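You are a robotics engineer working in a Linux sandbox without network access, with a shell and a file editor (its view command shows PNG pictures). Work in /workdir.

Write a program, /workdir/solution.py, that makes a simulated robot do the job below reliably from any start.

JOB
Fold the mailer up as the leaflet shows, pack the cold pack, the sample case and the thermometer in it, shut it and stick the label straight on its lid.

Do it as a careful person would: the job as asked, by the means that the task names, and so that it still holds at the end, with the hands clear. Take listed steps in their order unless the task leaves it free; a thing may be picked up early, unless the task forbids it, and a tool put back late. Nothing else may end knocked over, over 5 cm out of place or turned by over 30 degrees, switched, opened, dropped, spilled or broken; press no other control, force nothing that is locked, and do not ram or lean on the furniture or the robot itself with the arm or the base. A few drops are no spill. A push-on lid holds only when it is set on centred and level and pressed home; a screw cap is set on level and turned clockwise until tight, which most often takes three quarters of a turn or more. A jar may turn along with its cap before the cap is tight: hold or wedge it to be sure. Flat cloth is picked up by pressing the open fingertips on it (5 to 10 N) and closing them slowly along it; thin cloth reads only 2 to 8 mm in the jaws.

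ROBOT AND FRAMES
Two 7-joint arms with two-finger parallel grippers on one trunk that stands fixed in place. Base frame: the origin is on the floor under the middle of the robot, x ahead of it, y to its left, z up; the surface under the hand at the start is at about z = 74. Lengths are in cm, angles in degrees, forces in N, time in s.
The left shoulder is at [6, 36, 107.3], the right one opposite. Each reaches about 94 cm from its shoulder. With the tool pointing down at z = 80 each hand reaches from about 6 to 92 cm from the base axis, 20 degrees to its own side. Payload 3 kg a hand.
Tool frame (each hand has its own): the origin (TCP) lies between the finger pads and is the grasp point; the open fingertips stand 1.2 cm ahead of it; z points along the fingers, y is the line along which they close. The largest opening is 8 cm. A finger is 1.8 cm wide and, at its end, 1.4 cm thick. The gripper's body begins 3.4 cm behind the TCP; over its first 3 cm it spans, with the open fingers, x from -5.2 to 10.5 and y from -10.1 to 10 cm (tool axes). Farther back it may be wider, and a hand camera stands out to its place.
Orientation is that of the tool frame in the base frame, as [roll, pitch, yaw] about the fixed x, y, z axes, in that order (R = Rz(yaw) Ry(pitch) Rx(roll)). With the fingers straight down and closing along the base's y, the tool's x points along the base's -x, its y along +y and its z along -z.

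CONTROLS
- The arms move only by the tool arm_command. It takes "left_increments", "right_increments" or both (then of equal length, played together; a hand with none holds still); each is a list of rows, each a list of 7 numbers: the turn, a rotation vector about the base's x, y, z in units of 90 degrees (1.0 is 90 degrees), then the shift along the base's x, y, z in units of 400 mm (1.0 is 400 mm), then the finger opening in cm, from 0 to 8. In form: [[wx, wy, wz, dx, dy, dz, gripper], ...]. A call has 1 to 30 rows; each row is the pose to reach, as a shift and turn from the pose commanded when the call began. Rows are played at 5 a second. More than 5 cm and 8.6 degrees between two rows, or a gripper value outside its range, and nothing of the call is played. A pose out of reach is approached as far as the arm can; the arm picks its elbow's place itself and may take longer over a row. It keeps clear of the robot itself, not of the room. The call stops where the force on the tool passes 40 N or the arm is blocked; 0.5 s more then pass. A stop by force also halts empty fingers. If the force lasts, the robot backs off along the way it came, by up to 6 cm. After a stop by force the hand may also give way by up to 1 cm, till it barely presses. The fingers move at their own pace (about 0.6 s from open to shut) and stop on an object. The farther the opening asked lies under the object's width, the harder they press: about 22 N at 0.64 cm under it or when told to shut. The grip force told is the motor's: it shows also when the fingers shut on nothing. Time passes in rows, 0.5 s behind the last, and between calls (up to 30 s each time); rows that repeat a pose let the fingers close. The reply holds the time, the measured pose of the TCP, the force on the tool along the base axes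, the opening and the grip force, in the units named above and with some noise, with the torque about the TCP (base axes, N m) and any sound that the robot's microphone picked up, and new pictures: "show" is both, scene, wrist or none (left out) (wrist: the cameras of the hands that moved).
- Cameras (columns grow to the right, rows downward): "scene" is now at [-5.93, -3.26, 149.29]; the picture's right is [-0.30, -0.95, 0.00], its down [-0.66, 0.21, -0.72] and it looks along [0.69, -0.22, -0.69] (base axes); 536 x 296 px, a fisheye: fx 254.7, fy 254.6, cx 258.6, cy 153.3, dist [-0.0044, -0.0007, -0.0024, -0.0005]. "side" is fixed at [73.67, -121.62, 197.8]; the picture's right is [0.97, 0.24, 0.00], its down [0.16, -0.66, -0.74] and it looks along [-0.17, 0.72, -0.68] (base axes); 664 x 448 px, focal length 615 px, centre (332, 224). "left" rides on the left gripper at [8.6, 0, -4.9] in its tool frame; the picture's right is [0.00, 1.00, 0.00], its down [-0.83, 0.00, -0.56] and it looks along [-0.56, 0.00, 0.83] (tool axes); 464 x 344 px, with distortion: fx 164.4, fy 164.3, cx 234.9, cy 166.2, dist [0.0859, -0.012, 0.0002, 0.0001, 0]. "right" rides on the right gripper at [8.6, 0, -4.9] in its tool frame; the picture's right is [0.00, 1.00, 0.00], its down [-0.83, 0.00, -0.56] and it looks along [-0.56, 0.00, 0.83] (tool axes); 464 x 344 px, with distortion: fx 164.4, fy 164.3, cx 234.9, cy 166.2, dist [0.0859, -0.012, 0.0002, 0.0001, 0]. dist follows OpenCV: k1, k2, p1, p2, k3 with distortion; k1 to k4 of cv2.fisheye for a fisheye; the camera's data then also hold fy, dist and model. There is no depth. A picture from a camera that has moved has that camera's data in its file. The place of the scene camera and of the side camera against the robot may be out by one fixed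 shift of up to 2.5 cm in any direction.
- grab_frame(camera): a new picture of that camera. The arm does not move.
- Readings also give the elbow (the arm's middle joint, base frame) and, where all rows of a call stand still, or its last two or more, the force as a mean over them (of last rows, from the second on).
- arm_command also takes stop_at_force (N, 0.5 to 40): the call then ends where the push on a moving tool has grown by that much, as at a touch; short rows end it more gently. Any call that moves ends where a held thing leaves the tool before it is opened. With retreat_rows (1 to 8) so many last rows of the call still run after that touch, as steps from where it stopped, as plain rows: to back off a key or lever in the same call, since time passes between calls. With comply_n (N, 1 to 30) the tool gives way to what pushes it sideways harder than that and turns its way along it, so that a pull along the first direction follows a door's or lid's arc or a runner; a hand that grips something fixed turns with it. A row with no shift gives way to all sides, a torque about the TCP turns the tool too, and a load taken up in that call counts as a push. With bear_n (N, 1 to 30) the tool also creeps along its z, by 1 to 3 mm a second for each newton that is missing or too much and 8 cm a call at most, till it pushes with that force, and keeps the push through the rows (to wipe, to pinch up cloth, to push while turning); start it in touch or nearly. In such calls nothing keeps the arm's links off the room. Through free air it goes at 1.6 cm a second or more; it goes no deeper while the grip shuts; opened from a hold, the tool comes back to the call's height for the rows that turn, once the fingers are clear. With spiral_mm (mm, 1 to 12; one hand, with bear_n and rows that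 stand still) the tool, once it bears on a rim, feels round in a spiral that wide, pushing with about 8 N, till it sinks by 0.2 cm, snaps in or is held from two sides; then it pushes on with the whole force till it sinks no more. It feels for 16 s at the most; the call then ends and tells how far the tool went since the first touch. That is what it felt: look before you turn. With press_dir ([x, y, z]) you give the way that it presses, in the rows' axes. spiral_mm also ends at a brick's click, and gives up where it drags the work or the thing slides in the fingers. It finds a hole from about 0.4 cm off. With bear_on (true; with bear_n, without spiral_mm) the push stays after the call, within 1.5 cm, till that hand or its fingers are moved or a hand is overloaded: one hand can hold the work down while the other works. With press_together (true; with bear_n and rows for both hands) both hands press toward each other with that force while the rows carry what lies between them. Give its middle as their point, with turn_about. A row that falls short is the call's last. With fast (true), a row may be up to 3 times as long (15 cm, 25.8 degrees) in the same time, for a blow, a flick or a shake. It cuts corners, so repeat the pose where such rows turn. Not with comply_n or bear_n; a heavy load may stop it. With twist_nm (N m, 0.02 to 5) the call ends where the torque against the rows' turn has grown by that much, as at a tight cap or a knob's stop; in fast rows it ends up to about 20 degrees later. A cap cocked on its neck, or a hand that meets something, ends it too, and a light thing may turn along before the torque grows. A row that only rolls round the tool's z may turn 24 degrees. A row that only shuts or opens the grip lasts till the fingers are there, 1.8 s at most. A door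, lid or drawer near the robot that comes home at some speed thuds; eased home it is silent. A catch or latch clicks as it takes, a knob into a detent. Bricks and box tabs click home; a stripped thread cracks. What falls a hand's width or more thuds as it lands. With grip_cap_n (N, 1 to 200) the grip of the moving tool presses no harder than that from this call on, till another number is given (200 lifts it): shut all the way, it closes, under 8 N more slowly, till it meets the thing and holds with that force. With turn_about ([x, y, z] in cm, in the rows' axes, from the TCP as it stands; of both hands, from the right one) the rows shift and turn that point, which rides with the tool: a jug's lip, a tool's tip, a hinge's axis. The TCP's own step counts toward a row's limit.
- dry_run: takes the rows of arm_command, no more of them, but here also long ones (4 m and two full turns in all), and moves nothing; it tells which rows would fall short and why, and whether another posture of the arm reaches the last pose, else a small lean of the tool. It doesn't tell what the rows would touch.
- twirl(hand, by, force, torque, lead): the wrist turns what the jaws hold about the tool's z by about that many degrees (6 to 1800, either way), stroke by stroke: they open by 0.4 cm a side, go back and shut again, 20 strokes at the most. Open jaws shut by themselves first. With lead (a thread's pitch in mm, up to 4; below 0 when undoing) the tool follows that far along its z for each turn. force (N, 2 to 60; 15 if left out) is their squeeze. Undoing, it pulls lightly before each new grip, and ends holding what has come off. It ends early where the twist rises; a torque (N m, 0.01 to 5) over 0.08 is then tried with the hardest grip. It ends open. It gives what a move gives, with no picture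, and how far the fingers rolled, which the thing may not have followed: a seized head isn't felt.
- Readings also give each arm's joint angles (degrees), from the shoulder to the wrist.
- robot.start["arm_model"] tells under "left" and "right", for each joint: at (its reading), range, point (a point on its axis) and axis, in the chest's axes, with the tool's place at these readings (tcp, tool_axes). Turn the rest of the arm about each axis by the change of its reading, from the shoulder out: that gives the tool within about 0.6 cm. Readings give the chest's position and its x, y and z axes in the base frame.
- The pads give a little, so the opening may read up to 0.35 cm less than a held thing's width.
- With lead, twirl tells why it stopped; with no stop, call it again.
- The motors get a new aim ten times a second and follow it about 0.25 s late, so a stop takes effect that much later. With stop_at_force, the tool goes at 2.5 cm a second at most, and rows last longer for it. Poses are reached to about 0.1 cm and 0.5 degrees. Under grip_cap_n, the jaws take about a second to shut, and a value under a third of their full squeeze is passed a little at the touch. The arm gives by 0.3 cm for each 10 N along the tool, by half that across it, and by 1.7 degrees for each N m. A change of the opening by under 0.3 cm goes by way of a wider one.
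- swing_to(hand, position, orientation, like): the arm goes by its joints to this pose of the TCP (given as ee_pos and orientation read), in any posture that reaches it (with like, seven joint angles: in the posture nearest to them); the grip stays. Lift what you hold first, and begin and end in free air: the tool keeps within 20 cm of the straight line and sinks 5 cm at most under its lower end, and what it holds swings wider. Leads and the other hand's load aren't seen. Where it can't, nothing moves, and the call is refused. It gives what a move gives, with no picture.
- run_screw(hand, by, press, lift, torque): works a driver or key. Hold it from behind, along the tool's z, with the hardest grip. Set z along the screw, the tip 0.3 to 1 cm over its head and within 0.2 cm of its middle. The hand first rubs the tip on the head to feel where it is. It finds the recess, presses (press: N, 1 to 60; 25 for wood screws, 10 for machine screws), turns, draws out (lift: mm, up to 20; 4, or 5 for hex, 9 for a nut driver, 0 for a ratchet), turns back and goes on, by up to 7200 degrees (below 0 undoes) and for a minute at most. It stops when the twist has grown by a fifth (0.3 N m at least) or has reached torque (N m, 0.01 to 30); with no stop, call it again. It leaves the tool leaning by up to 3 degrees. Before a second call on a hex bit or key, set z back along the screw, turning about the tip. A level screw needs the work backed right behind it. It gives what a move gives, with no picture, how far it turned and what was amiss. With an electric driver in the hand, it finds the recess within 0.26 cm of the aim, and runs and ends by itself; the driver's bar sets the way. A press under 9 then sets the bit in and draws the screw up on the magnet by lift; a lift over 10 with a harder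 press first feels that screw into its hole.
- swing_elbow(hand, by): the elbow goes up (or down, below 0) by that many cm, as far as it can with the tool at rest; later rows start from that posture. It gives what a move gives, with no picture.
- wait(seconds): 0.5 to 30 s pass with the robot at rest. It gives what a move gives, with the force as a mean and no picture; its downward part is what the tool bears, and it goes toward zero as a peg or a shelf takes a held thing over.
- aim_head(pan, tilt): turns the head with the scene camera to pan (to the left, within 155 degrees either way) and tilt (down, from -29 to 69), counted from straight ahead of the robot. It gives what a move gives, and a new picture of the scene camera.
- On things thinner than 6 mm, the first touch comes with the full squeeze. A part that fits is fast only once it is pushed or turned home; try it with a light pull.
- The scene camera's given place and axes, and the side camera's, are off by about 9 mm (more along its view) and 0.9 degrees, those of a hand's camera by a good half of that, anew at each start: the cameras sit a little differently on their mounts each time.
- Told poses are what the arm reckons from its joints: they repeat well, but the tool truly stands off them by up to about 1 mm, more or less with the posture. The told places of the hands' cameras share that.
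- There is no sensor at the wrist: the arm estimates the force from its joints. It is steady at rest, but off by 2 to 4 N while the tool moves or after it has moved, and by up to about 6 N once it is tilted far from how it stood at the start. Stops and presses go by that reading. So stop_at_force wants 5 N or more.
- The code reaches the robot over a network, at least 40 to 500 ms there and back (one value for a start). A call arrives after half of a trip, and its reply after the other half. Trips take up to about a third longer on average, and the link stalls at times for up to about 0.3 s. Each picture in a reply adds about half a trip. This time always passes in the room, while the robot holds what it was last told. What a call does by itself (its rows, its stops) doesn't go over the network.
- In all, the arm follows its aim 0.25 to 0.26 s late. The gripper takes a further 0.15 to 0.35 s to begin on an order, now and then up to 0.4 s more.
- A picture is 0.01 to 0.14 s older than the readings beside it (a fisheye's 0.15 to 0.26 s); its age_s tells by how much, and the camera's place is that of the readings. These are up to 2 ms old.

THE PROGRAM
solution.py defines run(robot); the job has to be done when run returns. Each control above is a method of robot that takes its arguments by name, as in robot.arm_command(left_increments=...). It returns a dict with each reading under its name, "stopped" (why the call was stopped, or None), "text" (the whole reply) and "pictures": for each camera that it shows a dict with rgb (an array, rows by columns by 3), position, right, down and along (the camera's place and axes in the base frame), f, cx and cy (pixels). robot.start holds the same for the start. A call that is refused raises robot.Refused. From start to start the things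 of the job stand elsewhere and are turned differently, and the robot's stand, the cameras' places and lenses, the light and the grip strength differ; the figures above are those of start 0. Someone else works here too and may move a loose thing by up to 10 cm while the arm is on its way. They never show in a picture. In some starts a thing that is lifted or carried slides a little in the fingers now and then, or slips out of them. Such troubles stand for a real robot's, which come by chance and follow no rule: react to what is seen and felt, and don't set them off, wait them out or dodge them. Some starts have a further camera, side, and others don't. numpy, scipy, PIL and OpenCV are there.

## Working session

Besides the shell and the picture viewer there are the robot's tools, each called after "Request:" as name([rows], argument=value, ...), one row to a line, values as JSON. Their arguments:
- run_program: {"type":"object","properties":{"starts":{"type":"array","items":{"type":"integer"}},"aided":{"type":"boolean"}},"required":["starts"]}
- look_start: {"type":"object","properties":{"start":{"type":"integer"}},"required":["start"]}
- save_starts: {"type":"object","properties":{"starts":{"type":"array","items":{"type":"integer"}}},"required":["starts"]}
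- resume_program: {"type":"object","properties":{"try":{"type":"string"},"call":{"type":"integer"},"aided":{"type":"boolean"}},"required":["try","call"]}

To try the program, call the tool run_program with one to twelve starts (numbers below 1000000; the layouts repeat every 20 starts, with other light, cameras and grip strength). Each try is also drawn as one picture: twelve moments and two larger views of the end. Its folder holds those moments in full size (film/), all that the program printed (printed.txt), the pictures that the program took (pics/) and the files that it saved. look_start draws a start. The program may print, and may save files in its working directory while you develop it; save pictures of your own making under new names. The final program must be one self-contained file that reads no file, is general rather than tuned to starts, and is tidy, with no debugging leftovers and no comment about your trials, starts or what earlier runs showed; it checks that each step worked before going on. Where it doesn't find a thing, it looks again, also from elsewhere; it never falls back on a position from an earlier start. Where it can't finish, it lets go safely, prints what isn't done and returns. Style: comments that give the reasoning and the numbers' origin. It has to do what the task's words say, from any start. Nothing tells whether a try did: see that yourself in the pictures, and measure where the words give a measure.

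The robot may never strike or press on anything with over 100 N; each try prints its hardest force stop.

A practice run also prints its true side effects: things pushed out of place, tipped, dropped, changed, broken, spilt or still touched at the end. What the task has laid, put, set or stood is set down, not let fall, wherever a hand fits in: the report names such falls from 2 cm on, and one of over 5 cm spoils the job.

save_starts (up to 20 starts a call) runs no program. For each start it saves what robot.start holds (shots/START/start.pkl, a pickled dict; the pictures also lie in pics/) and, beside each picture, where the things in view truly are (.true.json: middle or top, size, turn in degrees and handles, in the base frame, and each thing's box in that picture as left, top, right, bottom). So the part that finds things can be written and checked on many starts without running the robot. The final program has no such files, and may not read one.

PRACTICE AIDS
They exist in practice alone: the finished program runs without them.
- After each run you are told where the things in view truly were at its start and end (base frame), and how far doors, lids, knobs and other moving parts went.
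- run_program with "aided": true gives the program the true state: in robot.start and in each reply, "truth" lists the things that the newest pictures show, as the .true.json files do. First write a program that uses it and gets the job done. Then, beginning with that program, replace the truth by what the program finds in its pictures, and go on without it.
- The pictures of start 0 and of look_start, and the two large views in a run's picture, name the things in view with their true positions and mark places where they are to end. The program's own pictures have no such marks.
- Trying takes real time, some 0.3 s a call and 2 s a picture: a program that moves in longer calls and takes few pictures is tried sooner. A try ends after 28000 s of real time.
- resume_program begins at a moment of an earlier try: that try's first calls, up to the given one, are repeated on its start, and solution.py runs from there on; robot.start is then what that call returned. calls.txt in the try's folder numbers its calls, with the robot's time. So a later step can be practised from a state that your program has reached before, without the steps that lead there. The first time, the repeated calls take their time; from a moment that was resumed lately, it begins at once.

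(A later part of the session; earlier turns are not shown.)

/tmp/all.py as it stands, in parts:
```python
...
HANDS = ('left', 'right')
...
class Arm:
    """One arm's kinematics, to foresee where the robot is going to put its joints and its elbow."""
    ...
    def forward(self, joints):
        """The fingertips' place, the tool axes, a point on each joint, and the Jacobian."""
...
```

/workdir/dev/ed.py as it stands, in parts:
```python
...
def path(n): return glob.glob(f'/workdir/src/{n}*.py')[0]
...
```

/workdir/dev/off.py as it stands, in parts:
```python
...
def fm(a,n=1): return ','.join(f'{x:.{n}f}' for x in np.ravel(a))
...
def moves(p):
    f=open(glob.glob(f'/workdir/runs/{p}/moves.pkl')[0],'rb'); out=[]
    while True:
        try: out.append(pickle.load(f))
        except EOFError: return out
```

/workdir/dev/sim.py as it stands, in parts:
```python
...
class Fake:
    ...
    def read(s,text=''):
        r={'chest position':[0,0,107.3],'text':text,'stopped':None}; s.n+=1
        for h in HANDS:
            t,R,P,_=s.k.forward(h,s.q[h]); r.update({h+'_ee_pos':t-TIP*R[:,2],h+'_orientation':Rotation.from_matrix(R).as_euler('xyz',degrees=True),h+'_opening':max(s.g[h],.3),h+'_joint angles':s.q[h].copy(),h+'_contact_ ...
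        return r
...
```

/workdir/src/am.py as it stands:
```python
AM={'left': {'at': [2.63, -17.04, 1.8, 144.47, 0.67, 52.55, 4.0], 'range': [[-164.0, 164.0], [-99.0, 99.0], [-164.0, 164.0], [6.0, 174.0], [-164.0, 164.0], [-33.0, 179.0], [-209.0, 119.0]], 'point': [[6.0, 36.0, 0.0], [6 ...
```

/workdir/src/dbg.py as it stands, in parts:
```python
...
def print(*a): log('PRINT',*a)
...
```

```bash
cd /workdir; ls; ls dev; cat src/dbg.py; cat dev/mk.py; cat dev/sum.sh; cat dev/sim.py; cat dev/simall.sh
```

```text
dev
pics
runs
shots
solution.py
src
start0
am.py
arm.py
b.sh
cam.py
e.py
e1.py
e10.py
e11.py
e12.py
e13.py
e14.py
e15.py
e16.py
e17.py
e18.py
e19.py
e2.py
e20.py
e21.py
e3.py
e4.py
e5.py
e6.py
e7.py
e8.py
e9.py
ed.py
last.sh
lay.py
lg.sh
lib0.py
mk.py
mk.sh
model.py
mont.py
mv.py
off.py
ops.py
ops2.py
ops3.py
ops4.py
ops5.py
ops6.py
sim.py
simall.sh
sum.sh
t1.py
t10.py
t11.py
t12.py
t13.py
t14.py
t15.py
t16.py
t17.py
t18.py
t19.py
t19r.py
t2.py
t3.py
t4.py
t5.py
t6.py
t7.py
t8.py
t9.py
tr.sh
v.py


# ---- development only ----
import pickle, traceback, builtins, time, base64
def log(*a):
    with open('log.txt','a') as f: f.write(' '.join(map(str,a))+'\n')
def print(*a): log('PRINT',*a)
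def fm(a,n=1): return ','.join(f'{x:.{n}f}' for x in np.ravel(a))
TRUTH={}; NEW={}; COUNT=[0,0]; JOB=[]
def short(n): return ''.join(w[0] for w in n.split()).upper()
def tname(n):
    w=n.split()[-1]
    return 'mailer '+{'front':'front wall','back':'back wall','tuck':'tuck flap'}.get(n, n.replace('outer','outer wall').replace('inner','inner wall').replace('top','wall top').replace('wing','lid wing'))
class Spy:
    def __init__(s,r):
        s.r=r; s.start=dict(r.start); s.Refused=r.Refused; s.note(r.start)
        s.start.setdefault('arm_model',AM)
    def note(s,r):
        if r.get('truth'):
            NEW.clear(); NEW.update({t['name']:t for t in r['truth']}); TRUTH.update(NEW)
    def __getattr__(s,n):
        def f(**k):
            COUNT[1]+=1
            r=getattr(s.r,n)(**k); s.note(r)
            if n!='grab_frame':
                with open('moves.pkl','ab') as f: pickle.dump((n,k,{a:b for a,b in r.items() if a not in('pictures','truth')}),f)
                extra=[l for l in r['text'].split('\n') if not l.startswith(('clock','left_','right_','chest','head pan','left joints allow','right joints allow','stops so far','hardest press')) and 'as was asked' not in l]
                fr=[f for f in traceback.extract_stack() if f.name in vars(Packer) or f.name in vars(Labeller) or f.name in vars(Folder) or f.name in vars(Scene)]
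                at=' '.join(f'{f.name}:{f.lineno}' for f in fr[-2:])
                if extra: log('   TEXT',COUNT[1],at,' | '.join(extra)[:170])
                if r['left_elbow'][1]>41.5: log('   ELBOW',COUNT[1],at,fm(r['left_elbow'],0))
                F=[np.linalg.norm(r[h+'_contact_force']) for h in HANDS]
                with open('trace.txt','a') as f: f.write(f"{COUNT[1]} {at} "+' '.join(f"{h[0]}:{fm(r[h+'_ee_pos'],2)} f{fm(r[h+'_contact_force'],0)} o{r[h+'_opening']} q{fm(np.array(r[h+'_joint angles'])[2:],0)}" for h in HANDS)+'\n')
            return r
        return f
_init=Rig.__init__
Rig.__init__=lambda s,r:_init(s,Spy(r))
def state(j): return {**{k:(v.place().tolist()+[v.origin[2]] if isinstance(v,Frame) else v) for k,v in vars(j).items() if k not in('rig','items','picked_at')},'items':{n:f.place() for n,f in j.items.items()},'mount':j.rig.mount,'cast':j.rig.cast,'aim':{h:tuple(p) for h,p in j.rig.aim.items()},'count':list(COUNT)}
_sinit=Folder.__init__
def sinit(s,rig):
    _sinit(s,rig); JOB.append(s)
    if RESUME:
        d=pickle.loads(base64.b64decode(RESUME)); COUNT[:]=d.pop('count')
        rig.mount,rig.cast=d.pop('mount'),d.pop('cast'); rig.aim={h:Pose(*p) for h,p in d.pop('aim').items()}
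        s.items={n:Frame(*p) for n,p in d.pop('items').items()}; s.box=Frame(*d.pop('box')); s.label=Frame(*d.pop('label')); vars(s).update(d)
Folder.__init__=sinit
_look=Rig.look
def look(s,hand):
    NEW.clear(); v=_look(s,hand); COUNT[0]+=1
    r=dict(s.reading); r.update(truth=list(NEW.values()),mount=s.mount,cast=s.cast,hand=hand,state=state(JOB[0]),pictures={hand:r['pictures'][hand]})
    pickle.dump(r,open(f'k{COUNT[0]:03d}.pkl','wb'))
    return v
Rig.look=look
def err(F,n,period=360):
    if n not in NEW: return fm(F.place())
    t=NEW[n]; return fm(F.place(),0)+' err '+fm([*(F.origin[:2]-t['centre'][:2]),wrap(F.yaw-t['yaw'],period)])
_fit=Scene.fit_box; SH=[0]
def fit(s,*a):
    r=_fit(s,*a); SH[0]=max(SH[0],r[1]); return r
Scene.fit_box=fit
_see=Scene.see_box; LAST={}
def see(s,view,*unsure):
    SH[0]=0; ok=_see(s,view,*unsure); out=[]
    for n,a in s.folds.items():
        t=NEW.get(tname(n),{}).get('now')
        if n in unsure or (t is not None and (abs(t-LAST.get(n,0))>4)): out.append(f'{short(n)}={a:.0f}'+('' if t is None else f'/{t:.0f}')); LAST[n]=t or 0
    log(f'  k{COUNT[0]}{view.hand[0]} {SH[0]:.2f}',err(s.box,'mailer'),*out); return ok
Scene.see_box=see
_fb=fit_block
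def fit_block(view,m,*a):
    F,sh=_fb(view,m,*a); log(f'  k{COUNT[0]} {m} {sh:.2f}',err(F,'label' if m=='paper' else [n for n in ITEMS if ITEMS[n]==a[0]][0],180)); return F,sh
_ins=Labeller.inspect
def ins(s,h):
    r=_ins(s,h); log('  inspect',fm(r),NEW.get('label',{}).get('centre'),NEW.get('label',{}).get('yaw'),'hold',fm(s.hold)); return r
Labeller.inspect=ins
_fo=fit_outline
def fit_outline(v,m,*a):
    r=_fo(v,m,*a)
    if len(r[0])==4: log('  fit',fm(r[0]),round(r[1],2))
    return r
_steps=steps
def steps(job):
    def wrapped(i,name,step):
        def f(*a):
            log(f'== {i} {name} call {COUNT[1]} t={job.rig.reading["clock"]:.0f}')
            if i: pickle.dump(state(job),open(f'state{i}_{COUNT[1]}.pkl','wb'))
            try: step(*a)
            except Exception as e:
                log('FAIL',repr(e)[:200],*[f'{f.name}:{f.lineno}' for f in traceback.extract_tb(e.__traceback__)[1:]])
                for c in ('side','scene','left','right'):
                    try: cv2.imwrite(f'fail{COUNT[1]}_{c}.png',job.rig.robot.grab_frame(camera=c)['pictures'][c]['rgb'][:,:,::-1])
                    except Exception: pass
                log('  truth',*[f"{short(n)[1:]}={t['now']:.0f}" for n,t in sorted(TRUTH.items()) if abs(t.get('now',0))>2],TRUTH.get('mailer',{}).get('centre'),TRUTH.get('mailer',{}).get('yaw'))
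                raise
            if not i: log('  table',job.edge,job.leaflet,job.wall,job.leaflet_end,'label',fm(job.label.place()),'mount',fm(job.rig.mount['left']),fm(job.rig.mount['right']))
        return f
    return [(n,wrapped(i,n,s),*a) for i,(n,s,*a) in enumerate(_steps(job))][FIRST:LAST_STEP+1]
def peek(tag,cams=('side','scene'),pat=''):
    r=JOB[0].rig.robot; seen={}
    for c in cams:
        try: cv2.imwrite(f'peek{COUNT[1]}_{c}.png',r.grab_frame(camera=c)['pictures'][c]['rgb'][:,:,::-1]); seen.update(NEW)
        except Exception: pass
    log('  peek',COUNT[1],tag,*[f"{short(n)[1:]}={t['now']:.1f}" for n,t in sorted(seen.items()) if abs(t.get('now',0))>2 and pat in n],seen.get('mailer',{}).get('centre'))
#!/usr/bin/env python3
"""mk.py [last_step] [state file]: dev build"""
import os,sys,glob,base64,re
last=int(sys.argv[1]) if len(sys.argv)>1 else 99; res=None; first=0
if len(sys.argv)>2:
    f=sorted(glob.glob(sys.argv[2]))[0]; res=base64.b64encode(open(f,'rb').read()).decode(); first,call=map(int,re.search(r'state(\d+)_(\d+)',f).groups()); print('resume',f,'call',call)
src=''.join(open(f).read() for f in sorted(glob.glob('/workdir/src/p[0-9]*.py'))+['/workdir/src/am.py','/workdir/src/dbg.py']+['/workdir/src/x.py']*bool(os.environ.get('X')))
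open('/workdir/solution.py','w').write(src+f'TRIES={os.environ.get("T",1)}; FIRST={first}; LAST_STEP={last}; RESUME={res!r}\n')
compile(src,'s','exec')
#!/bin/bash
# failures of the newest call, briefly
cd /workdir; n=${R:-$(ls runs | tail -1 | cut -d_ -f1)}; for d in runs/${n}_*; do echo "## $d: $(grep '^==' $d/log.txt | tail -1)"; grep -vE '^  k|^  table|^==|click, click|^PRINT Could|^  fit|^  inspect' $d/log.txt | sed -E 's/ (move|together|travel|f|call|_answer):[0-9]+//g; s/\(the readings are from after the stop\)//; s/; the commanded pose is now the measured one//' | cut -c1-${W:-190} | head -${H:-10}; done; date +%T
"""sim.py layouts...: whole job on a kinematic stand-in, reports elbow / limit / arm-arm trouble"""
from off import *
from lay import truth
import traceback
EDGE=[29,22,36,21,22,22,37,22,22,34,24,22,21,29,32,28,21,32,24,33]
def segd(a,b):
    A=np.concatenate([np.linspace(p,q,8) for p,q in zip(a,a[1:])]); B=np.concatenate([np.linspace(p,q,8) for p,q in zip(b,b[1:])])
    return np.linalg.norm(A[:,None]-B,axis=-1).min()
class Fake:
    class Refused(Exception): pass
    def __init__(s):
        s.q={h:np.array(AM[h]['at'],float) for h in HANDS}; s.g={h:8 for h in HANDS}; s.notes={}; s.n=0; s.shifts={}
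        s.A={h:Arm(h,{'arm_model':AM,'chest position':[0,0,107.3]}) for h in HANDS}; s.k=Dummy(); s.k.forward=lambda h,q:s.A[h].forward(q)
        s.start={**s.read(),'arm_model':AM}
    def read(s,text=''):
        r={'chest position':[0,0,107.3],'text':text,'stopped':None}; s.n+=1
        for h in HANDS:
            t,R,P,_=s.k.forward(h,s.q[h]); r.update({h+'_ee_pos':t-TIP*R[:,2],h+'_orientation':Rotation.from_matrix(R).as_euler('xyz',degrees=True),h+'_opening':max(s.g[h],.3),h+'_joint angles':s.q[h].copy(),h+'_contact_force':[0,0,0],h+'_elbow':P[3]})
        return r
    def where(s):
        fr=[f for f in traceback.extract_stack() if f.filename=='/tmp/all.py' and any(f.name in vars(c) for c in(Scene,Folder,Packer,Labeller))]
        return ' '.join(f'{f.name}:{f.lineno}' for f in ([fr[0],fr[-1]] if len(fr)>1 else fr))
    def note(s,kind,val):
        k=(s.where(),kind); s.notes[k]=max(s.notes.get(k,-99),val)
    def check(s,h):
        q=s.q[h]; L={g:s.k.forward(g,s.q[g]) for g in HANDS}; P=L[h][2]; lo,hi=np.transpose(AM[h]['range']); m=np.minimum(q-lo,hi-q)
        if h=='left' and P[3,1]>41: s.note('ELBOW',P[3,1])
        if h=='left' and P[4,1]>43: s.note('wrist',P[4,1])
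        if abs(P[3,1])<12: s.note(h[0]+' inward',-abs(P[3,1]))
        if m.min()<3: s.note(f'{h[0]} q{m.argmin()+1}',-m.min())
        d=segd(*[[*L[g][2][3:],L[g][0]-14*L[g][1][:,2]] for g in HANDS])
        if d<NEAR: s.note('near',-d)
    def arm_command(s,**k):
        hs=[h for h in HANDS if h+'_increments' in k]; st={h:s.k.forward(h,s.q[h]) for h in hs}
        for i in range(len(k[hs[0]+'_increments'])):
            for h in hs:
                row=np.array(k[h+'_increments'][i]); t0,R0=st[h][:2]; R=Rotation.from_rotvec(row[:3]*90,degrees=True).as_matrix()@R0; t=t0-TIP*R0[:,2]+40*row[3:6]+TIP*R[:,2]; s.g[h]=row[6]
                lo,hi=np.transpose(AM[h]['range']); q=q0=s.q[h]
                for it in range(40):
                    a,b,P,A=s.k.forward(h,q); e=np.r_[t-a,turn_between(b,R)]
                    if abs(e).max()<.02: break
                    d=np.linalg.pinv(A)@e; q=np.clip(q+d/max(1,abs(d).max()/10),lo,hi)
                s.q[h]=q
                if abs(q-q0).max()>.5: s.check(h)
                if abs(q-q0).max()>35: s.note(h[0]+' jump',abs(q-q0).max())
                if abs(e).max()>.5: s.note(h[0]+' REACH',abs(e).max()); return s.read(h+' hand out of reach')
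        return s.read()
    def swing_to(s,hand,position,orientation,like):
        R=Rotation.from_euler('xyz',orientation,degrees=True).as_matrix(); p=Pose(position+TIP*R[:,2],R,0)
        q=s.A[hand].solve(np.array(like),p)
        if q is None or (q<s.A[hand].low).any() or (q>s.A[hand].high).any(): s.note('REFUSED',1); raise s.Refused('no way')
        q0=s.q[hand]; t0=s.k.forward(hand,q0)[0]
        if np.linalg.norm(t0-p.tip)<.1: s.shifts[s.where()]=s.shifts.get(s.where(),0)+np.linalg.norm(q-q0)
        for f in np.linspace(.1,1,10): s.q[hand]=q0+f*(q-q0); s.check(hand)
        return s.read()
NEAR=float(os.environ.get('NEAR',13))
Rig.look=lambda s,h:None
def touch(s,h,d,f=5): s.shift(h,-Z*d/3); return s.aim[h].tip[2]-74
Rig.touch=touch
def force(s,h):
    f=sys._getframe(1)
    if f.f_code.co_name=='stroke' and f.f_locals.get('v',-99)>-12.3: return -10*f.f_locals['box'].R[:,1]
    if f.f_code.co_name=='press' and 'share' in f.f_locals: return f.f_locals['force']*f.f_locals['share']*Z
    return np.zeros(3)
Rig.force=force
def getc(s):
    if sys._getframe(1).f_code.co_name!='play': s._c+=.3
    return s._c
Rig.clicks=property(getc,lambda s,v:setattr(s,'_c',v))
Scene.see_box=lambda *a:True
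Scene.spot_item=Packer.feel_item=lambda *a:True
Scene.find_item=lambda s,n:s.rig.look_at('left',BASE.point([46,30,0]),180,30,38)
_p=Folder.pinch; Folder.pinch=lambda s,h,p,t:_p(s,h,p,.3)
import off; off.fit_block=lambda v,m,size,frame,reach:(frame,1)
def li(s): s.rig.look_at('left',s.box.point([0,0,2]),s.box.yaw-90,22,34); return 1
Packer.look_inside=li; Packer.in_box=lambda s,n:li(s)
def ins(s,hover): s.rig.look_at('left',hover.point(-3*Z),15,0,36); return 0,0,0
Labeller.inspect=ins
def survey(s):
    rig=s.rig
    for h in HANDS: rig.home(h)
    for h in HANDS[::-1]:
        k=SIGN[h]; rig.look_at(h,BASE.point([48,-10*k,0]),180,30,48)
        for t,p in ((-40,10),(90,15),(160,5)): rig.look_at(h,s.box.point(6*Y),180+k*t,p,35)
        rig.home(h)
    rig.look_at('left',BASE.point([46,30,0]),180,30,42); s.see_label()
    for h in HANDS: rig.home(h)
Scene.survey=survey
def make(s):
    T=truth(s); r=Fake(); j=Labeller(Rig(r)); fr=lambda n,z=74:Frame(*T[n]['centre'][:2],T[n]['yaw'],z)
    j.edge=EDGE[s]; j.leaflet=j.edge+float(os.environ.get('LF',48)); j.wall=53.5; j.leaflet_end=24; j.box=fr('mailer'); j.label=fr('label',81.5); j.items={n:fr(n) for n in ITEMS}
    return r,j
if __name__=='__main__':
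  for s in map(int,sys.argv[1:]):
    r,j=make(s); t=time.time()
    for name,step,*a in steps(j):
        try: step(*a)
        except (Failed,r.Refused) as e: print(s,'FAIL',name,e,*[f'{f.name}:{f.lineno}' for f in traceback.extract_tb(e.__traceback__)[1:]]); break
    print(f'# {s} calls {r.n} {time.time()-t:.0f}s')
    for (w,k),v in r.notes.items(): print(s,w,k,f'{abs(v):.1f}')
    for w,v in r.shifts.items():
        if os.environ.get('SH'): print(s,w,'shift',f'{v:.0f}')
#!/bin/bash
cd /workdir/dev; (python3 sim.py $(seq 0 9) > /tmp/a.txt 2>&1 & python3 sim.py $(seq 10 19) > /tmp/b.txt 2>&1; wait); cat /tmp/a.txt /tmp/b.txt | grep -v '^#' > /tmp/s.txt
grep -E "FAIL|Error" /tmp/s.txt | cut -c1-200
grep -v FAIL /tmp/s.txt | awk '{k=""; for(i=2;i<NF;i++) k=k" "$i; v[k]=v[k]" "$1"="$NF} END{for(k in v) print k":"v[k]}' | sort | cut -c1-220
```

```bash
cd /workdir; cat dev/off.py | head -40; cat dev/mv.py; python3 -c "
import sys; sys.path.insert(0,'dev')
from off import *
for h in HANDS: print(h, {k:np.round(v,1).tolist() for k,v in AM[h].items()})
"
```

```text
"""offline helpers"""
import sys,pickle,glob,os,time; os.environ['OMP_NUM_THREADS']=os.environ['OPENBLAS_NUM_THREADS']='1'
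SRC=''.join(open(f).read() for f in sorted(glob.glob('/workdir/src/p[0-9]*.py'))); open('/tmp/all.py','w').write(SRC); exec(compile(SRC,'/tmp/all.py','exec'))
exec(open('/workdir/src/am.py').read())
def fm(a,n=1): return ','.join(f'{x:.{n}f}' for x in np.ravel(a))
class Dummy: pass
def load(path,mount=None,cast=None):
    r=pickle.load(open(path,'rb')); d=Dummy(); r.setdefault('arm_model',AM); d.start=r; g=Rig(d)
    g.mount=mount or r.get('mount',g.mount); g.cast=cast or r.get('cast',g.cast)
    v=View(r['pictures'][r['hand']],r['hand'],g); v.T={t['name']:t for t in r['truth']}; v.rig=g; v.r=r
    return v
def tf(v,n='mailer',z=74): t=v.T[n]; return Frame(*t['centre'][:2],t['yaw'],z)
def show(v,parts=(),k=1,mat=None):
    im=np.clip(v.rgb*(125/v.rgb.mean()),0,255).astype('u1')[:,:,::-1] if mat is None else np.dstack([v.rating[m]*255 for m in mat]).astype('u1')
    im=cv2.resize((im*(.5+.5*v.clear[...,None])).astype('u1'),None,fx=k,fy=k,interpolation=cv2.INTER_CUBIC)
    for p in parts: cv2.polylines(im,[cv2.convexHull((((p+.5)*k-.5)*8).astype('i4'))],True,(0,255,255),1,cv2.LINE_AA,3)
    return im
def mont(ims,c,path='/workdir/pics/m.png'):
    ims=list(ims); ims+=[ims[0]*0]*(-len(ims)%c); cv2.imwrite(path,np.vstack([np.hstack(ims[i:i+c]) for i in range(0,len(ims),c)]))
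def job(v):
    d=dict(v.r['state']); j=Labeller(v.rig)
    for k in('count','mount','cast','aim'): d.pop(k)
    j.items={n:Frame(*p) for n,p in d.pop('items').items()}
    for k in('box','label'): d[k]=d[k] and Frame(*d[k])
    vars(j).update(d); return j
def K(run,k): return load(glob.glob(f'/workdir/runs/{run}/k{k:03d}.pkl')[0])

def moves(p):
    f=open(glob.glob(f'/workdir/runs/{p}/moves.pkl')[0],'rb'); out=[]
    while True:
        try: out.append(pickle.load(f))
        except EOFError: return out
"""mv.py run-glob: where real joints left the forecast"""
from off import *
for d in sorted(glob.glob('/workdir/runs/'+sys.argv[1])):
    M=moves(os.path.basename(d)); A={h:Arm(h,{'arm_model':AM,'chest position':M[0][2]['chest position']}) for h in HANDS}; tr=open(d+'/trace.txt').read().split('\n'); ns=0
    for i in range(1,len(M)):
        n,k,r=M[i]; p=M[i-1][2]; at=tr[i].split(' l:')[0]
        for h in HANDS:
            q0,q1=np.array(p[h+'_joint angles']),np.array(r[h+'_joint angles']); o=A[OTHER[h]].line(np.array(r[OTHER[h]+'_joint angles']))
            if n=='swing_to' and k['hand']==h:
                q=np.array(k['like']); ns+=np.linalg.norm(np.subtract(k['position'],p[h+'_ee_pos']))<1
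            elif n=='arm_command' and h+'_increments' in k and not r['stopped']:
                q=q0; t0,R0=A[h].forward(q)[:2]
                for row in k[h+'_increments']:
                    R=Rotation.from_rotvec(np.array(row[:3])*90,degrees=True).as_matrix()@R0; q=A[h].solve(q,Pose(t0-TIP*R0[:,2]+40*np.array(row[3:6])+TIP*R[:,2],R,0))
                    if q is None: q=q0; break
            else: continue
            if abs(q-q1).max()>float(os.environ.get('D',12)): print(d[-7:],at,n[:5],h[0],fm(q,0),'got',fm(q1,0),'elbow',fm(A[h].line(q)[0],0),fm(r[h+'_elbow'],0),'near',f'{np.linalg.norm(A[h].line(q)[:,None]-o,axis=-1).min():.0f}')
    print(d[-7:],'in-place swings',ns,'max left elbow',max(m[2]['left_elbow'][1] for m in M))Traceback (most recent call last):
  File "<string>", line 4, in <module>
    for h in HANDS: print(h, {k:np.round(v,1).tolist() for k,v in AM[h].items()})
                                ~~~~~~~~^^^^^
    return _wrapfunc(a, 'round', decimals=decimals, out=out)
    return _wrapit(obj, method, *args, **kwds)
    result = getattr(arr, method)(*args, **kwds)
numpy._core._exceptions._UFuncOutputCastingError: Cannot cast ufunc 'multiply' output from dtype('float64') to dtype('bool') with casting rule 'same_kind'
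```

```bash
cd /workdir; H=9 W=200 dev/sum.sh
```

```text
## runs/075_start40: == 7 lock the left side call 341 t=576
   TEXT 301 lock_left_side:1403 roll_flap:1369 stopped in row 1 (left hand): the force on the tool passed its limit at 40 N 
   TEXT 304 lock_left_side:1403 roll_flap:1369 stopped in row 2 (left hand): the force on the tool passed its limit at 40 N 
FAIL Failed('the tabs of the left wall have not clicked') lock_left_side:1403 roll_flap:1375
  truth BW=83 FW=77 LBE=88 LFE=88 LIW=59 LOW=84 LWT=50 RBE=67 RFE=63 [43.7, -1.2, 80.4] -77.0
FAIL Failed('the mailer is not clearly in sight') lock_left_side:1394 hold_for:1187 take_front:1140 approach:1116 watch:1100
  truth BW=68 FW=63 LBE=82 LFE=82 LIW=55 LOW=51 LWT=47 RBE=66 RFE=63 [42.2, -1.5, 80.1] -75.0
FAIL Failed('the mailer is not clearly in sight') lock_left_side:1394 hold_for:1187 take_front:1140 approach:1116 watch:1100
  truth BW=68 FW=63 LBE=82 LFE=82 LIW=55 LOW=51 LWT=47 RBE=66 RFE=63 [42.2, -1.5, 80.1] -75.0
PRINT Not done: lock the left side, fold the right ears, raise the right flap, lock the right side, pack the cold pack, pack the sample case, pack the thermometer, fold the right wing, fold the tuck, 
## runs/075_start41: == 8 fold the right ears call 403 t=614
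FAIL Refused('it found no way there; nothing moved') bend_right_ears:1389 hold_for:1188 carry:1180 home:694 swing:679 go_by_joints:682
  truth BW=58 FW=79 LBE=88 LFE=85 LOW=43 [48.2, -1.8, 74.2] -90.0
   TEXT 332 fold_right_ears:1408 fold_ears:1312 stopped in row 18 (left hand): the arm was blocked (arm near the other arm)
   TEXT 333 fold_right_ears:1408 fold_ears:1312 stopped in row 2 (left hand): the arm was blocked (arm near the other arm)
   TEXT 334 fold_right_ears:1408 fold_ears:1312 stopped in row 2 (left hand): the arm was blocked (arm near the other arm)
   TEXT 335 fold_right_ears:1408 fold_ears:1312 stopped in row 2 (left hand): the arm was blocked (arm near the other arm)
   TEXT 336 fold_right_ears:1408 fold_ears:1312 stopped in row 2 (left hand): the arm was blocked (arm near the other arm)
FAIL Failed('the arm stopped: stopped in row 2 (left hand): the arm was blocked (arm near the other arm)') fold_right_ears:1408 fold_ears:1312
  truth BW=84 FW=90 LBE=90 LFE=90 LIW=99 LOW=90 LWT=80 RBE=158 RFE=88 [43.2, 4.2, 74.2] -90.0
## runs/075_start42: == 8 fold the right ears call 356 t=727
   TEXT 299 fold_right_ears:1408 fold_ears:1312 stopped in row 18 (left hand): the arm was blocked (arm near the other arm)
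   TEXT 300 fold_right_ears:1408 fold_ears:1312 stopped in row 2 (left hand): the arm was blocked (arm near the other arm)
   TEXT 301 fold_right_ears:1408 fold_ears:1312 stopped in row 2 (left hand): the arm was blocked (arm near the other arm)
   TEXT 302 fold_right_ears:1408 fold_ears:1312 stopped in row 2 (left hand): the arm was blocked (arm near the other arm)
   TEXT 303 fold_right_ears:1408 fold_ears:1312 stopped in row 2 (left hand): the arm was blocked (arm near the other arm)
FAIL Failed('the arm stopped: stopped in row 2 (left hand): the arm was blocked (arm near the other arm)') fold_right_ears:1408 fold_ears:1312
  truth BW=84 FW=90 LBE=90 LFE=90 LIW=98 LOW=90 LWT=81 RBE=160 RFE=90 [48.1, 7.9, 74.2] -90.0
   TEXT 330 take_front:1140 approach:1119 the left forearm leant on something, up to 23 N | stopped in row 1 (left hand): the arm was blocked (forearm on something outside); the commanded pose is now 
   ELBOW 330 take_front:1140 approach:1119 11,44,139
## runs/075_start45: == 3 fold the back wall call 139 t=233
FAIL Refused('it found no way there; nothing moved') fold_back_wall:1277 hold_for:1187 take_front:1138 swing:679 go_by_joints:682
  truth FW=37 [37.2, -1.4, 74.1] -83.0
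FAIL Refused('it found no way there; nothing moved') fold_back_wall:1277 hold_for:1187 take_front:1138 swing:679 go_by_joints:682
  truth FW=37 [37.2, -1.4, 74.1] -83.0
FAIL Refused('it found no way there; nothing moved') fold_back_wall:1277 hold_for:1187 take_front:1138 swing:679 go_by_joints:682
  truth FW=37 [37.2, -1.4, 74.1] -83.0
PRINT Not done: fold the back wall, fold the left ears, raise the left flap, bend the right ears, lock the left side, fold the right ears, raise the right flap, lock the right side, pack the cold pack
## runs/075_start47: == 3 fold the back wall call 216 t=296
   TEXT 40 make_way:1550 stopped in row 2 (left hand): the held thing left the tool
FAIL Failed('the cold pack is not in the fingers') make_way:1551 feel_item:1513
  truth [33.6, -3.5, 74.1] -101.0
   TEXT 175 hold_for:1188 carry:1182 stopped in row 10 (right hand): the force on the tool passed its limit at 40 N 
FAIL Failed('the arm stopped: stopped in row 10 (right hand): the force on the tool passed its limit at 40 N ') fold_back_wall:1277 hold_for:1188 carry:1182
  truth FW=68 [38.2, -2.8, 74.2] -90.0
FAIL Refused('it found no way there; nothing moved') fold_back_wall:1277 hold_for:1187 take_front:1150 set_elbow:585 go_by_joints:682
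  truth FW=58 [38.2, -2.8, 74.2] -90.0
FAIL Refused('it found no way there; nothing moved') fold_back_wall:1277 hold_for:1187 take_front:1150 set_elbow:585 go_by_joints:682
## runs/075_start49: == 6 bend the right ears call 244 t=382
   TEXT 164 bend_right_ears:1390 fold_ears:1310 the right upper arm leant on something, up to 11 N | stopped (right hand): the arm was blocked
FAIL Failed('the arm stopped: stopped (right hand): the arm was blocked') bend_right_ears:1390 fold_ears:1310 set_elbow:585 go_by_joints:688
  truth BW=56 FW=70 LBE=90 LFE=87 LOW=42 LWT=5 [48.2, -1.1, 74.2] -90.0
   TEXT 169 back_off:1801 the right upper arm leant on something, up to 52 N | stopped in row 2 (right hand): the arm was blocked (upper arm on something outside); the commanded pose is now the me
   TEXT 221 bend_right_ears:1390 fold_ears:1310 the right upper arm leant on something, up to 15 N | stopped (right hand): the arm was blocked
FAIL Failed('the arm stopped: stopped (right hand): the arm was blocked') bend_right_ears:1390 fold_ears:1310 set_elbow:585 go_by_joints:688
  truth BW=57 FW=70 LBE=90 LFE=87 LOW=42 LWT=5 [48.1, -1.1, 74.1] -90.0
   TEXT 226 back_off:1801 the right upper arm leant on something, up to 48 N | stopped in row 2 (right hand): the arm was blocked (upper arm on something outside); the commanded pose is now the me
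   TEXT 278 bend_right_ears:1390 fold_ears:1310 the right upper arm leant on something, up to 25 N
22:46:19
```

```bash
cd /workdir/dev; cat > v.py <<'E'
from off import *
print({k:(np.round(v,1).tolist() if k in('at','range','point','axis','tcp') else v) for k,v in AM['right'].items()})
for d in sorted(glob.glob('/workdir/runs/075*')):
    M=moves(os.path.basename(d)); tr=open(d+'/trace.txt').read().split('\n'); print(d)
    cur=None
    for i in range(1,len(M)):
        n,k,r=M[i]; p=M[i-1][2]; at=tr[i].split(' l:')[0]
        inpl= n=='swing_to' and np.linalg.norm(np.subtract(k['position'],p[k['hand']+'_ee_pos']))<1
        if inpl:
            h=k['hand']
            if cur is None: cur=[at,h,p[h+'_joint angles'],p[h+'_elbow'],0]
            cur[4]+=1; last=r
        elif cur:
            h=cur[1]
            if cur[4]>1: print('  ',cur[0],h[0],cur[4],fm(cur[2],0),'E',fm(cur[3],0),'->',fm(last[h+'_joint angles'],0),'E',fm(last[h+'_elbow'],0))
            cur=None
E
python3 v.py | cut -c1-700 | head -60
```

```text
{'at': [20.7, 3.2, 4.9, 118.0, -0.4, 58.8, 25.7], 'range': [[-164.0, 164.0], [-99.0, 99.0], [-164.0, 164.0], [6.0, 174.0], [-164.0, 164.0], [-33.0, 179.0], [-209.0, 119.0]], 'point': [[6.0, -36.0, 0.0], [6.0, -36.0, 0.0], [7.7, -35.4, 31.6], [15.1, -31.8, 31.1], [48.5, -15.7, 18.2], [48.5, -15.7, 18.2], [56.5, -11.9, 7.5]], 'axis': [[0.0, 0.0, 1.0], [-0.4, 0.9, 0.0], [0.1, 0.0, 1.0], [-0.4, 0.9, 0.0], [0.8, 0.4, -0.5], [-0.4, 0.9, -0.0], [0.0, -0.0, -1.0]], 'slides': [False, False, False, False, False, False, False], 'tcp': [56.5, -11.9, -2.5], 'tool_axes': [[-1.0, -0.0007, -0.0005], [-0.0007, 1.0, -0.0005], [0.0005, -0.0005, -1.0]]}
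/workdir/runs/075_start40
   98 fold_back_wall:1272 take_front:1156 l 10 24,19,7,143,76,18,-59 E 22,28,134 -> -25,29,49,150,26,1,-23 E 27,39,132
   110 fold_back_wall:1272 take_front:1157 l 2 -25,29,49,150,26,1,-24 E 27,39,132 -> -21,27,47,148,40,2,-34 E 26,37,133
   118 fold_back_wall:1273 carry:1182 l 16 -20,29,47,148,40,2,-34 E 27,37,132 -> 72,27,-41,142,90,35,-63 E 17,19,133
   152 hold_for:1188 carry:1180 l 2 29,-20,-7,156,14,34,-54 E 4,38,140 -> 18,-20,4,156,21,35,-59 E 3,36,140
   164 fold_back_wall:1285 r 12 44,17,-6,147,-137,8,83 E 19,-25,135 -> -33,34,62,154,-121,34,45 E 28,-41,131
   184 fold_back_wall:1291 l 2 26,20,-16,120,23,41,-97 E 23,30,134 -> 13,19,-3,121,17,40,-93 E 23,32,135
   195 fold_left_ears:1381 fold_ears:1310 l 6 29,-20,-2,156,16,33,-51 E 4,38,140 -> -6,-23,34,155,37,38,-66 E 0,31,139
   213 raise_left_flap:1385 scoop_flap:1333 r 6 -16,28,38,145,-88,12,13 E 27,-37,132 -> -45,51,65,146,-99,38,10 E 30,-49,124
   241 bend_right_ears:1390 fold_ears:1310 r 16 31,-19,-1,156,15,32,-48 E 4,-37,140 -> 100,-58,-73,151,-61,56,6 E 18,-60,126
/workdir/runs/075_start41
   107 hold_for:1187 take_front:1156 r 8 43,14,9,152,-88,22,72 E 16,-25,136 -> -8,26,58,152,-96,40,70 E 25,-32,134
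   133 fold_back_wall:1288 r 4 -24,54,57,95,-25,74,-49 E 35,-41,122 -> -33,75,77,92,-49,86,-36 E 36,-46,114
   142 fold_back_wall:1291 l 2 26,19,-17,121,24,42,-99 E 23,30,135 -> 13,18,-4,121,18,40,-94 E 23,32,135
   153 fold_left_ears:1381 fold_ears:1310 l 6 29,-20,-4,156,15,33,-52 E 4,38,140 -> -4,-22,30,155,35,38,-66 E 1,31,139
   205 take_front:1140 approach:1119 l 4 40,-5,3,155,-3,17,-44 E 10,32,140 -> 63,-6,-21,155,-9,18,-40 E 11,33,139
   211 hold_for:1187 take_front:1150 l 6 66,9,-26,156,-25,-0,-24 E 14,26,137 -> 83,11,-34,156,16,-1,-56 E 12,24,137
   227 bend_right_ears:1390 fold_ears:1310 r 16 33,-18,-2,155,15,31,-46 E 4,-37,140 -> 104,-63,-74,150,-66,59,9 E 20,-60,124
   294 take_front:1140 approach:1119 l 4 42,-8,-2,159,-3,16,-46 E 9,34,140 -> 63,-9,-25,158,-13,17,-39 E 10,35,140
   300 hold_for:1187 take_front:1150 l 8 64,8,-28,158,-29,-2,-24 E 14,27,138 -> 81,9,-33,159,26,-2,-67 E 12,25,137
   321 fold_right_ears:1408 fold_ears:1310 r 4 -24,-1,50,159,38,19,-26 E 13,-32,139 -> -44,-1,70,158,38,20,-27 E 13,-32,139
   326 fold_right_ears:1408 fold_ears:1312 r 6 -14,34,42,148,31,-20,-44 E 30,-36,130 -> -2,29,23,150,-6,-19,-8 E 28,-33,131
   358 take_front:1140 approach:1119 l 14 41,-18,2,169,-1,16,-48 E 4,37,140 -> -17,-42,73,163,69,40,-94 E -10,23,132
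   374 hold_for:1187 take_front:1150 l 4 -37,-32,100,160,93,21,-112 E -3,19,133 -> -53,-13,114,160,82,2,-110 E 6,23,137
   407 take_front:1140 approach:1119 l 14 42,-18,-1,169,-4,16,-45 E 5,37,140 -> -16,-40,71,163,67,38,-93 E -10,24,133
   423 hold_for:1187 take_front:1150 l 4 -39,-28,102,160,91,17,-111 E -2,19,134 -> -55,-11,116,161,80,0,-107 E 6,24,138
/workdir/runs/075_start42
   112 hold_for:1187 take_front:1156 r 4 57,26,-23,152,-11,-20,-44 E 20,-20,132 -> 45,25,-6,152,13,-20,-66 E 21,-22,133
   146 fold_left_ears:1381 fold_ears:1310 l 6 23,-20,1,156,18,34,-55 E 3,37,140 -> -14,-24,39,154,40,41,-71 E 0,29,139
   155 fold_left_ears:1381 fold_ears:1310 l 2 -13,-6,39,160,60,23,-99 E 10,32,139 -> 2,-5,24,160,58,22,-98 E 11,32,139
   166 raise_left_flap:1385 scoop_flap:1333 r 4 43,19,-4,156,-6,-7,-44 E 19,-24,135 -> 42,19,2,155,17,-7,-63 E 19,-24,134
   192 bend_right_ears:1390 fold_ears:1310 r 16 32,-14,4,152,16,30,-42 E 6,-36,140 -> 108,-48,-75,147,-56,48,8 E 20,-55,130
   209 bend_right_ears:1390 fold_ears:1312 r 2 142,-56,-122,143,-126,26,55 E 33,-48,122 -> 134,-68,-117,145,-124,37,44 E 33,-53,116
   263 hold_for:1187 take_front:1150 l 10 50,9,-12,153,-40,2,-13 E 16,27,137 -> 86,12,-35,155,24,-0,-63 E 12,23,137
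   287 fold_right_ears:1408 fold_ears:1312 r 12 2,34,27,138,22,-12,-30 E 29,-31,130 -> 2,36,35,130,67,-12,-73 E 30,-31,129
   312 back_off:1801 r 4 130,16,-88,143,15,16,40 E 7,-24,138 -> 130,29,-86,140,44,22,19 E 2,-19,135
   322 back_off:1800 l 2 43,-8,-15,157,10,28,-71 E 10,35,140 -> 32,-8,-4,156,14,28,-74 E 9,35,140
   337 back_off:1798 l 16 76,-21,-53,164,-40,21,-31 E 11,44,139 -> -3,-18,43,164,38,20,-85 E 2,30,139
   367 back_off:1798 l 16 76,-21,-53,164,-40,21,-32 E 11,44,139 -> -3,-18,42,164,37,20,-85 E 2,30,139
/workdir/runs/075_start45
   50 make_way:1547 pick:1506 l 4 -89,-37,122,161,96,31,-67 E 13,13,130 -> -108,-26,138,161,91,17,-69 E 17,20,133
/workdir/runs/075_start47
   72 lift_front_wall:1217 approach:1119 r 12 48,-27,18,172,19,36,-31 E -1,-40,139 -> -0,-69,74,166,71,76,-66 E -23,-28,121
   86 lift_front_wall:1242 r 8 -15,-65,100,156,89,66,-68 E -20,-20,119 -> -35,-18,114,159,57,24,-54 E -0,-22,136
   95 lift_front_wall:1243 r 4 -57,-20,120,155,68,24,-79 E 4,-20,135 -> -77,-12,139,156,56,16,-71 E 8,-22,137
   131 lift_front_wall:1259 r 4 -58,-24,140,154,74,19,-67 E 0,-17,133 -> -35,-39,121,153,85,36,-71 E -9,-17,129
   151 hold_for:1187 take_front:1156 r 16 91,12,-38,158,-119,9,90 E 11,-23,137 -> -19,21,65,162,-113,33,69 E 22,-34,136
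   194 take_front:1140 approach:1119 r 8 69,-25,-28,172,-36,21,-17 E 7,-44,139 -> 102,-44,-66,168,-70,42,6 E 17,-54,132
   204 hold_for:1187 take_front:1150 r 2 86,-2,-51,164,-87,4,30 E 13,-32,139 -> 86,-2,-51,164,-87,3,29 E 13,-32,139
   214 back_off:1799 r 2 86,-2,-51,164,-87,3,29 E 13,-32,139 -> 86,-2,-51,164,-87,3,29 E 13,-32,139
   220 take_front:1140 approach:1119 r 8 67,-24,-26,172,-33,20,-19 E 7,-43,139 -> 100,-42,-65,168,-68,40,4 E 17,-53,133
/workdir/runs/075_start49
   112 fold_left_ears:1381 fold_ears:1310 l 6 32,-20,-5,156,15,33,-50 E 4,38,140 -> -6,-23,34,155,37,38,-66 E 0,31,139
   152 bend_right_ears:1390 fold_ears:1310 r 13 27,-20,-7,156,14,34,-56 E 4,-38,140 -> 83,-44,-67,154,-45,44,-14 E 11,-57,132
   172 back_off:1795 let_go:1167 l 8 88,13,-40,161,10,-10,-51 E 12,23,137 -> 80,12,-26,159,36,-10,-72 E 12,23,137
   190 take_front:1140 approach:1119 l 4 40,-6,2,157,-2,17,-46 E 9,33,140 -> 64,-7,-22,156,-10,17,-40 E 11,34,140
   196 hold_for:1187 take_front:1150 l 6 66,9,-26,157,-23,-1,-28 E 14,26,137 -> 81,10,-33,157,17,-1,-59 E 12,24,137
   208 bend_right_ears:1390 fold_ears:1310 r 14 22,-20,-1,156,18,34,-58 E 3,-37,140 -> 83,-44,-67,153,-45,44,-14 E 11,-57,132
   229 back_off:1795 let_go:1167 l 8 87,13,-36,160,18,-10,-57 E 12,23,137 -> 88,13,-36,160,19,-10,-58 E 11,23,137
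```

```bash
cd /workdir; ls runs/075_start40/fail* runs/075_start41/fail* runs/075_start49/fail*; cat dev/mont.py
```

```text
runs/075_start40/fail310_side.png
runs/075_start40/fail311_scene.png
runs/075_start40/fail312_left.png
runs/075_start40/fail313_right.png
runs/075_start40/fail331_side.png
runs/075_start40/fail332_scene.png
runs/075_start40/fail333_left.png
runs/075_start40/fail334_right.png
runs/075_start40/fail348_side.png
runs/075_start40/fail349_scene.png
runs/075_start40/fail350_left.png
runs/075_start40/fail351_right.png
runs/075_start41/fail188_side.png
runs/075_start41/fail189_scene.png
runs/075_start41/fail190_left.png
runs/075_start41/fail191_right.png
runs/075_start41/fail336_side.png
runs/075_start41/fail337_scene.png
runs/075_start41/fail338_left.png
runs/075_start41/fail339_right.png
runs/075_start41/fail386_side.png
runs/075_start41/fail387_scene.png
runs/075_start41/fail388_left.png
runs/075_start41/fail389_right.png
runs/075_start41/fail435_side.png
runs/075_start41/fail436_scene.png
runs/075_start41/fail437_left.png
runs/075_start41/fail438_right.png
runs/075_start49/fail164_side.png
runs/075_start49/fail165_scene.png
runs/075_start49/fail166_left.png
runs/075_start49/fail167_right.png
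runs/075_start49/fail221_side.png
runs/075_start49/fail222_scene.png
runs/075_start49/fail223_left.png
runs/075_start49/fail224_right.png
runs/075_start49/fail279_side.png
runs/075_start49/fail280_scene.png
runs/075_start49/fail281_left.png
runs/075_start49/fail282_right.png
import sys
from PIL import Image
def mont(files,out,cols=3,scale=1.0,rot=0):
    ims=[Image.open(f).convert('RGB') for f in files]
    ims=[i.rotate(rot).resize((int(i.width*scale),int(i.height*scale)),Image.LANCZOS) for i in ims]
    w=max(i.width for i in ims);h=max(i.height for i in ims)
    W=Image.new('RGB',(w*min(cols,len(ims)),h*((len(ims)+cols-1)//cols)))
    for k,i in enumerate(ims): W.paste(i,((k%cols)*w,(k//cols)*h))
    W.save(out)
if __name__=='__main__':
    mont(sys.argv[5:],sys.argv[1],int(sys.argv[2]),float(sys.argv[3]),int(sys.argv[4]))
```

```bash
cd /workdir; python3 dev/mont.py pics/m.png 2 0.9 0 runs/075_start40/fail310_side.png runs/075_start41/fail336_side.png runs/075_start49/fail164_side.png runs/075_start40/fail331_side.png
```

```text
(no output)
```

View /workdir/pics/m.png

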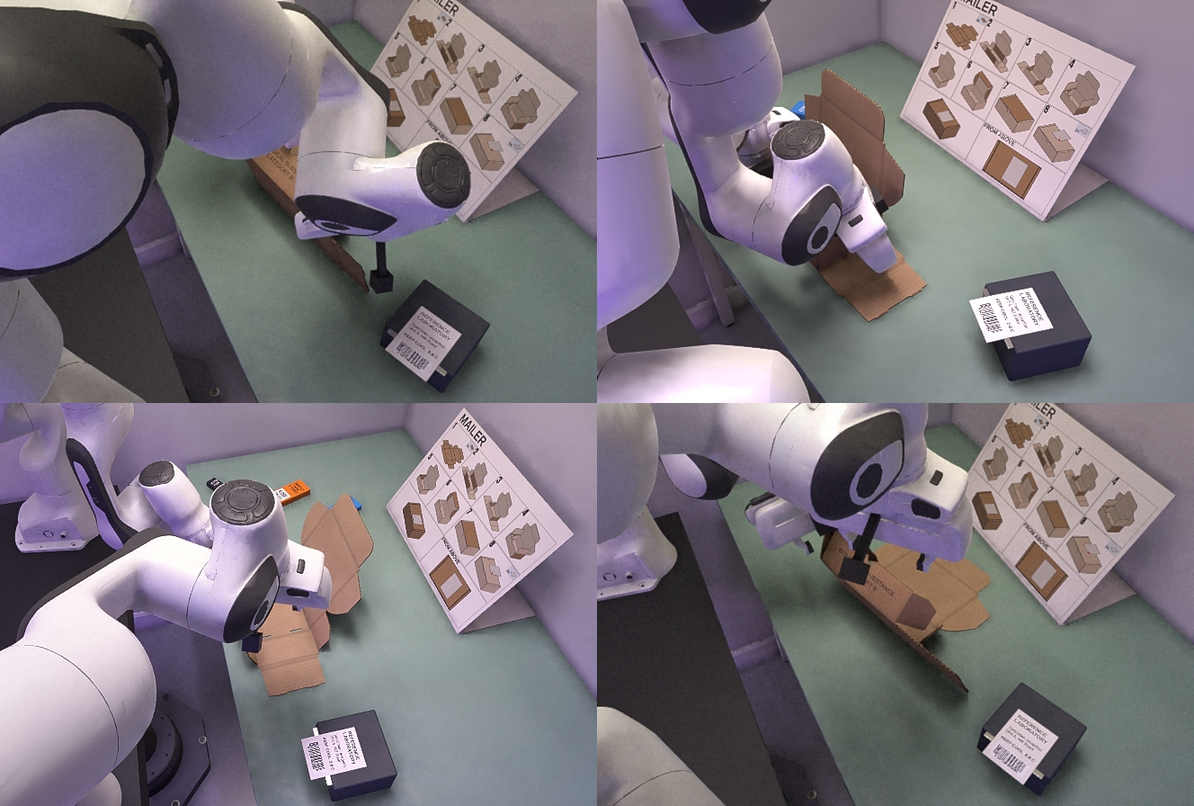

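```bash
cd /workdir/dev; cat > v.py <<'E'
from off import *
def balls(A,q):
    tip,R,P,J=A.forward(q); a=J[3:].T; z=R[:,2]
    fore=[P[4]-b*a[4]+s*a[5] for b,s in((32,0),(24,1),(16,5),(8,7),(0,7.5),(0,0))]
    hand=[tip-b*z for b in(25,19,13)]
    col=[P[0]+6*a[1],P[0]-6*a[1],P[0]-8*Z,P[0]-15*Z,P[0]-22*Z]
    return np.array([P[3]]+fore+hand),np.array(col)
def dm(a,b):
    D=np.linalg.norm(a[:,None]-b,axis=-1); return round(D.min(),1),tuple(map(int,np.unravel_index(D.argmin(),D.shape)))
for d in sorted(glob.glob('/workdir/runs/075*')):
    M=moves(os.path.basename(d)); tr=open(d+'/trace.txt').read().split('\n'); print(d)
    A={h:Arm(h,{'arm_model':AM,'chest position':M[0][2]['chest position']}) for h in HANDS}
    rows=[];own=[]
    for i,(n,k,r) in enumerate(M):
        at=tr[i].split(' l:')[0]
        B={h:balls(A[h],np.array(r[h+'_joint angles'])) for h in HANDS}
        rows.append((*dm(B['left'][0],B['right'][0]),at,'other arm' in r['text']))
        for h in HANDS: own.append((*dm(B[h][0][2:],B[h][1]),at,h[0],fm(r[h+'_joint angles'],0)))
    seen=set()
    for x in sorted(rows):
        key=x[2].split(' ',1)[1]
        if key not in seen and len(seen)<3: seen.add(key); print('  arms',x)
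    seen=set()
    for x in sorted(own):
        key=x[2].split(' ',1)[1]
        if key not in seen and len(seen)<3: seen.add(key); print('  own',x)
    print('  right elbow min y',min(m[2]['right_elbow'][1] for m in M))
E
python3 v.py | cut -c1-200 | head -60
```

```text
/workdir/runs/075_start40
  arms (np.float64(12.7), (8, 5), '77 lift_front_wall:1257', False)
  arms (np.float64(16.1), (1, 9), '226 hold_for:1187 take_front:1138', False)
  arms (np.float64(16.3), (8, 5), '66 lift_front_wall:1256', False)
  own (np.float64(17.9), (2, 0), '234 pinch:1130 let_go:1167', 'r', '-69,42,96,154,-72,41,-6')
  own (np.float64(18.8), (2, 1), '259 bend_right_ears:1390 fold_ears:1315', 'r', '107,-54,-99,152,-74,35,-1')
  own (np.float64(18.9), (2, 0), '232 pinch:1130 let_go:1166', 'r', '-55,42,77,151,-86,35,4')
  right elbow min y -59.81
/workdir/runs/075_start41
  arms (np.float64(15.0), (6, 8), '87 lift_front_wall:1257', False)
  arms (np.float64(15.5), (1, 9), '351 back_off:1800', False)
  arms (np.float64(16.2), (6, 7), '72 lift_front_wall:1256', False)
  own (np.float64(16.4), (3, 1), '371 take_front:1140 approach:1119', 'l', '-17,-42,73,163,69,40,-94')
  own (np.float64(16.9), (3, 1), '426 hold_for:1187 take_front:1150', 'l', '-55,-11,116,161,80,0,-107')
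  own (np.float64(18.5), (2, 0), '186 pinch:1130 let_go:1167', 'r', '-65,51,94,152,-78,49,-2')
  right elbow min y -63.29
/workdir/runs/075_start42
  arms (np.float64(16.3), (6, 9), '92 lift_front_wall:1257', False)
  arms (np.float64(16.4), (1, 9), '177 hold_for:1187 take_front:1138', False)
  arms (np.float64(16.9), (6, 7), '80 lift_front_wall:1256', False)
  own (np.float64(20.8), (2, 1), '212 bend_right_ears:1390 fold_ears:1315', 'r', '116,-59,-100,148,-79,38,8')
  own (np.float64(21.3), (3, 1), '352 back_off:1798', 'l', '-3,-18,43,164,38,20,-85')
  own (np.float64(21.6), (3, 1), '154 fold_left_ears:1381 fold_ears:1315', 'l', '-13,-6,39,160,60,23,-99')
  right elbow min y -57.7
/workdir/runs/075_start45
  arms (np.float64(14.8), (6, 8), '109 lift_front_wall:1257', False)
  arms (np.float64(16.1), (6, 7), '100 lift_front_wall:1256', False)
  arms (np.float64(16.9), (6, 7), '92 lift_front_wall:1252', False)
  own (np.float64(12.7), (3, 1), '47 pick:1502 reach_item:1472', 'l', '-66,-30,96,168,76,31,-51')
  own (np.float64(14.9), (3, 1), '55 make_way:1550', 'l', '-101,-16,128,166,74,13,-56')
  own (np.float64(16.6), (3, 1), '46 pick:1502 reach_item:1471', 'l', '-51,-46,69,165,57,54,-41')
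  right elbow min y -39.2
/workdir/runs/075_start47
  arms (np.float64(14.9), (6, 8), '127 lift_front_wall:1257', False)
  arms (np.float64(16.2), (6, 7), '114 lift_front_wall:1256', False)
  arms (np.float64(16.8), (6, 7), '108 lift_front_wall:1252', False)
  own (np.float64(11.8), (2, 1), '144 hold_for:1187 take_front:1138', 'r', '98,-40,-53,172,-63,39,20')
  own (np.float64(12.1), (2, 1), '201 take_front:1140 approach:1119', 'r', '102,-44,-66,168,-70,42,6')
  own (np.float64(13.6), (2, 1), '230 hold_for:1187 take_front:1150', 'r', '91,-2,-57,164,-86,3,28')
  right elbow min y -53.7
/workdir/runs/075_start49
  arms (np.float64(16.1), (1, 9), '137 hold_for:1187 take_front:1138', False)
  arms (np.float64(16.5), (6, 9), '64 lift_front_wall:1257', False)
  arms (np.float64(17.1), (2, 9), '133 raise_left_flap:1385 scoop_flap:1336', False)
  own (np.float64(19.7), (3, 0), '302 back_off:1795 let_go:1167', 'l', '149,30,-90,156,68,17,-93')
  own (np.float64(19.8), (3, 0), '303 back_off:1800', 'l', '148,33,-90,155,72,20,-95')
  own (np.float64(21.4), (2, 1), '278 bend_right_ears:1390 fold_ears:1310', 'r', '82,-44,-67,154,-44,44,-14')
  right elbow min y -56.69
```

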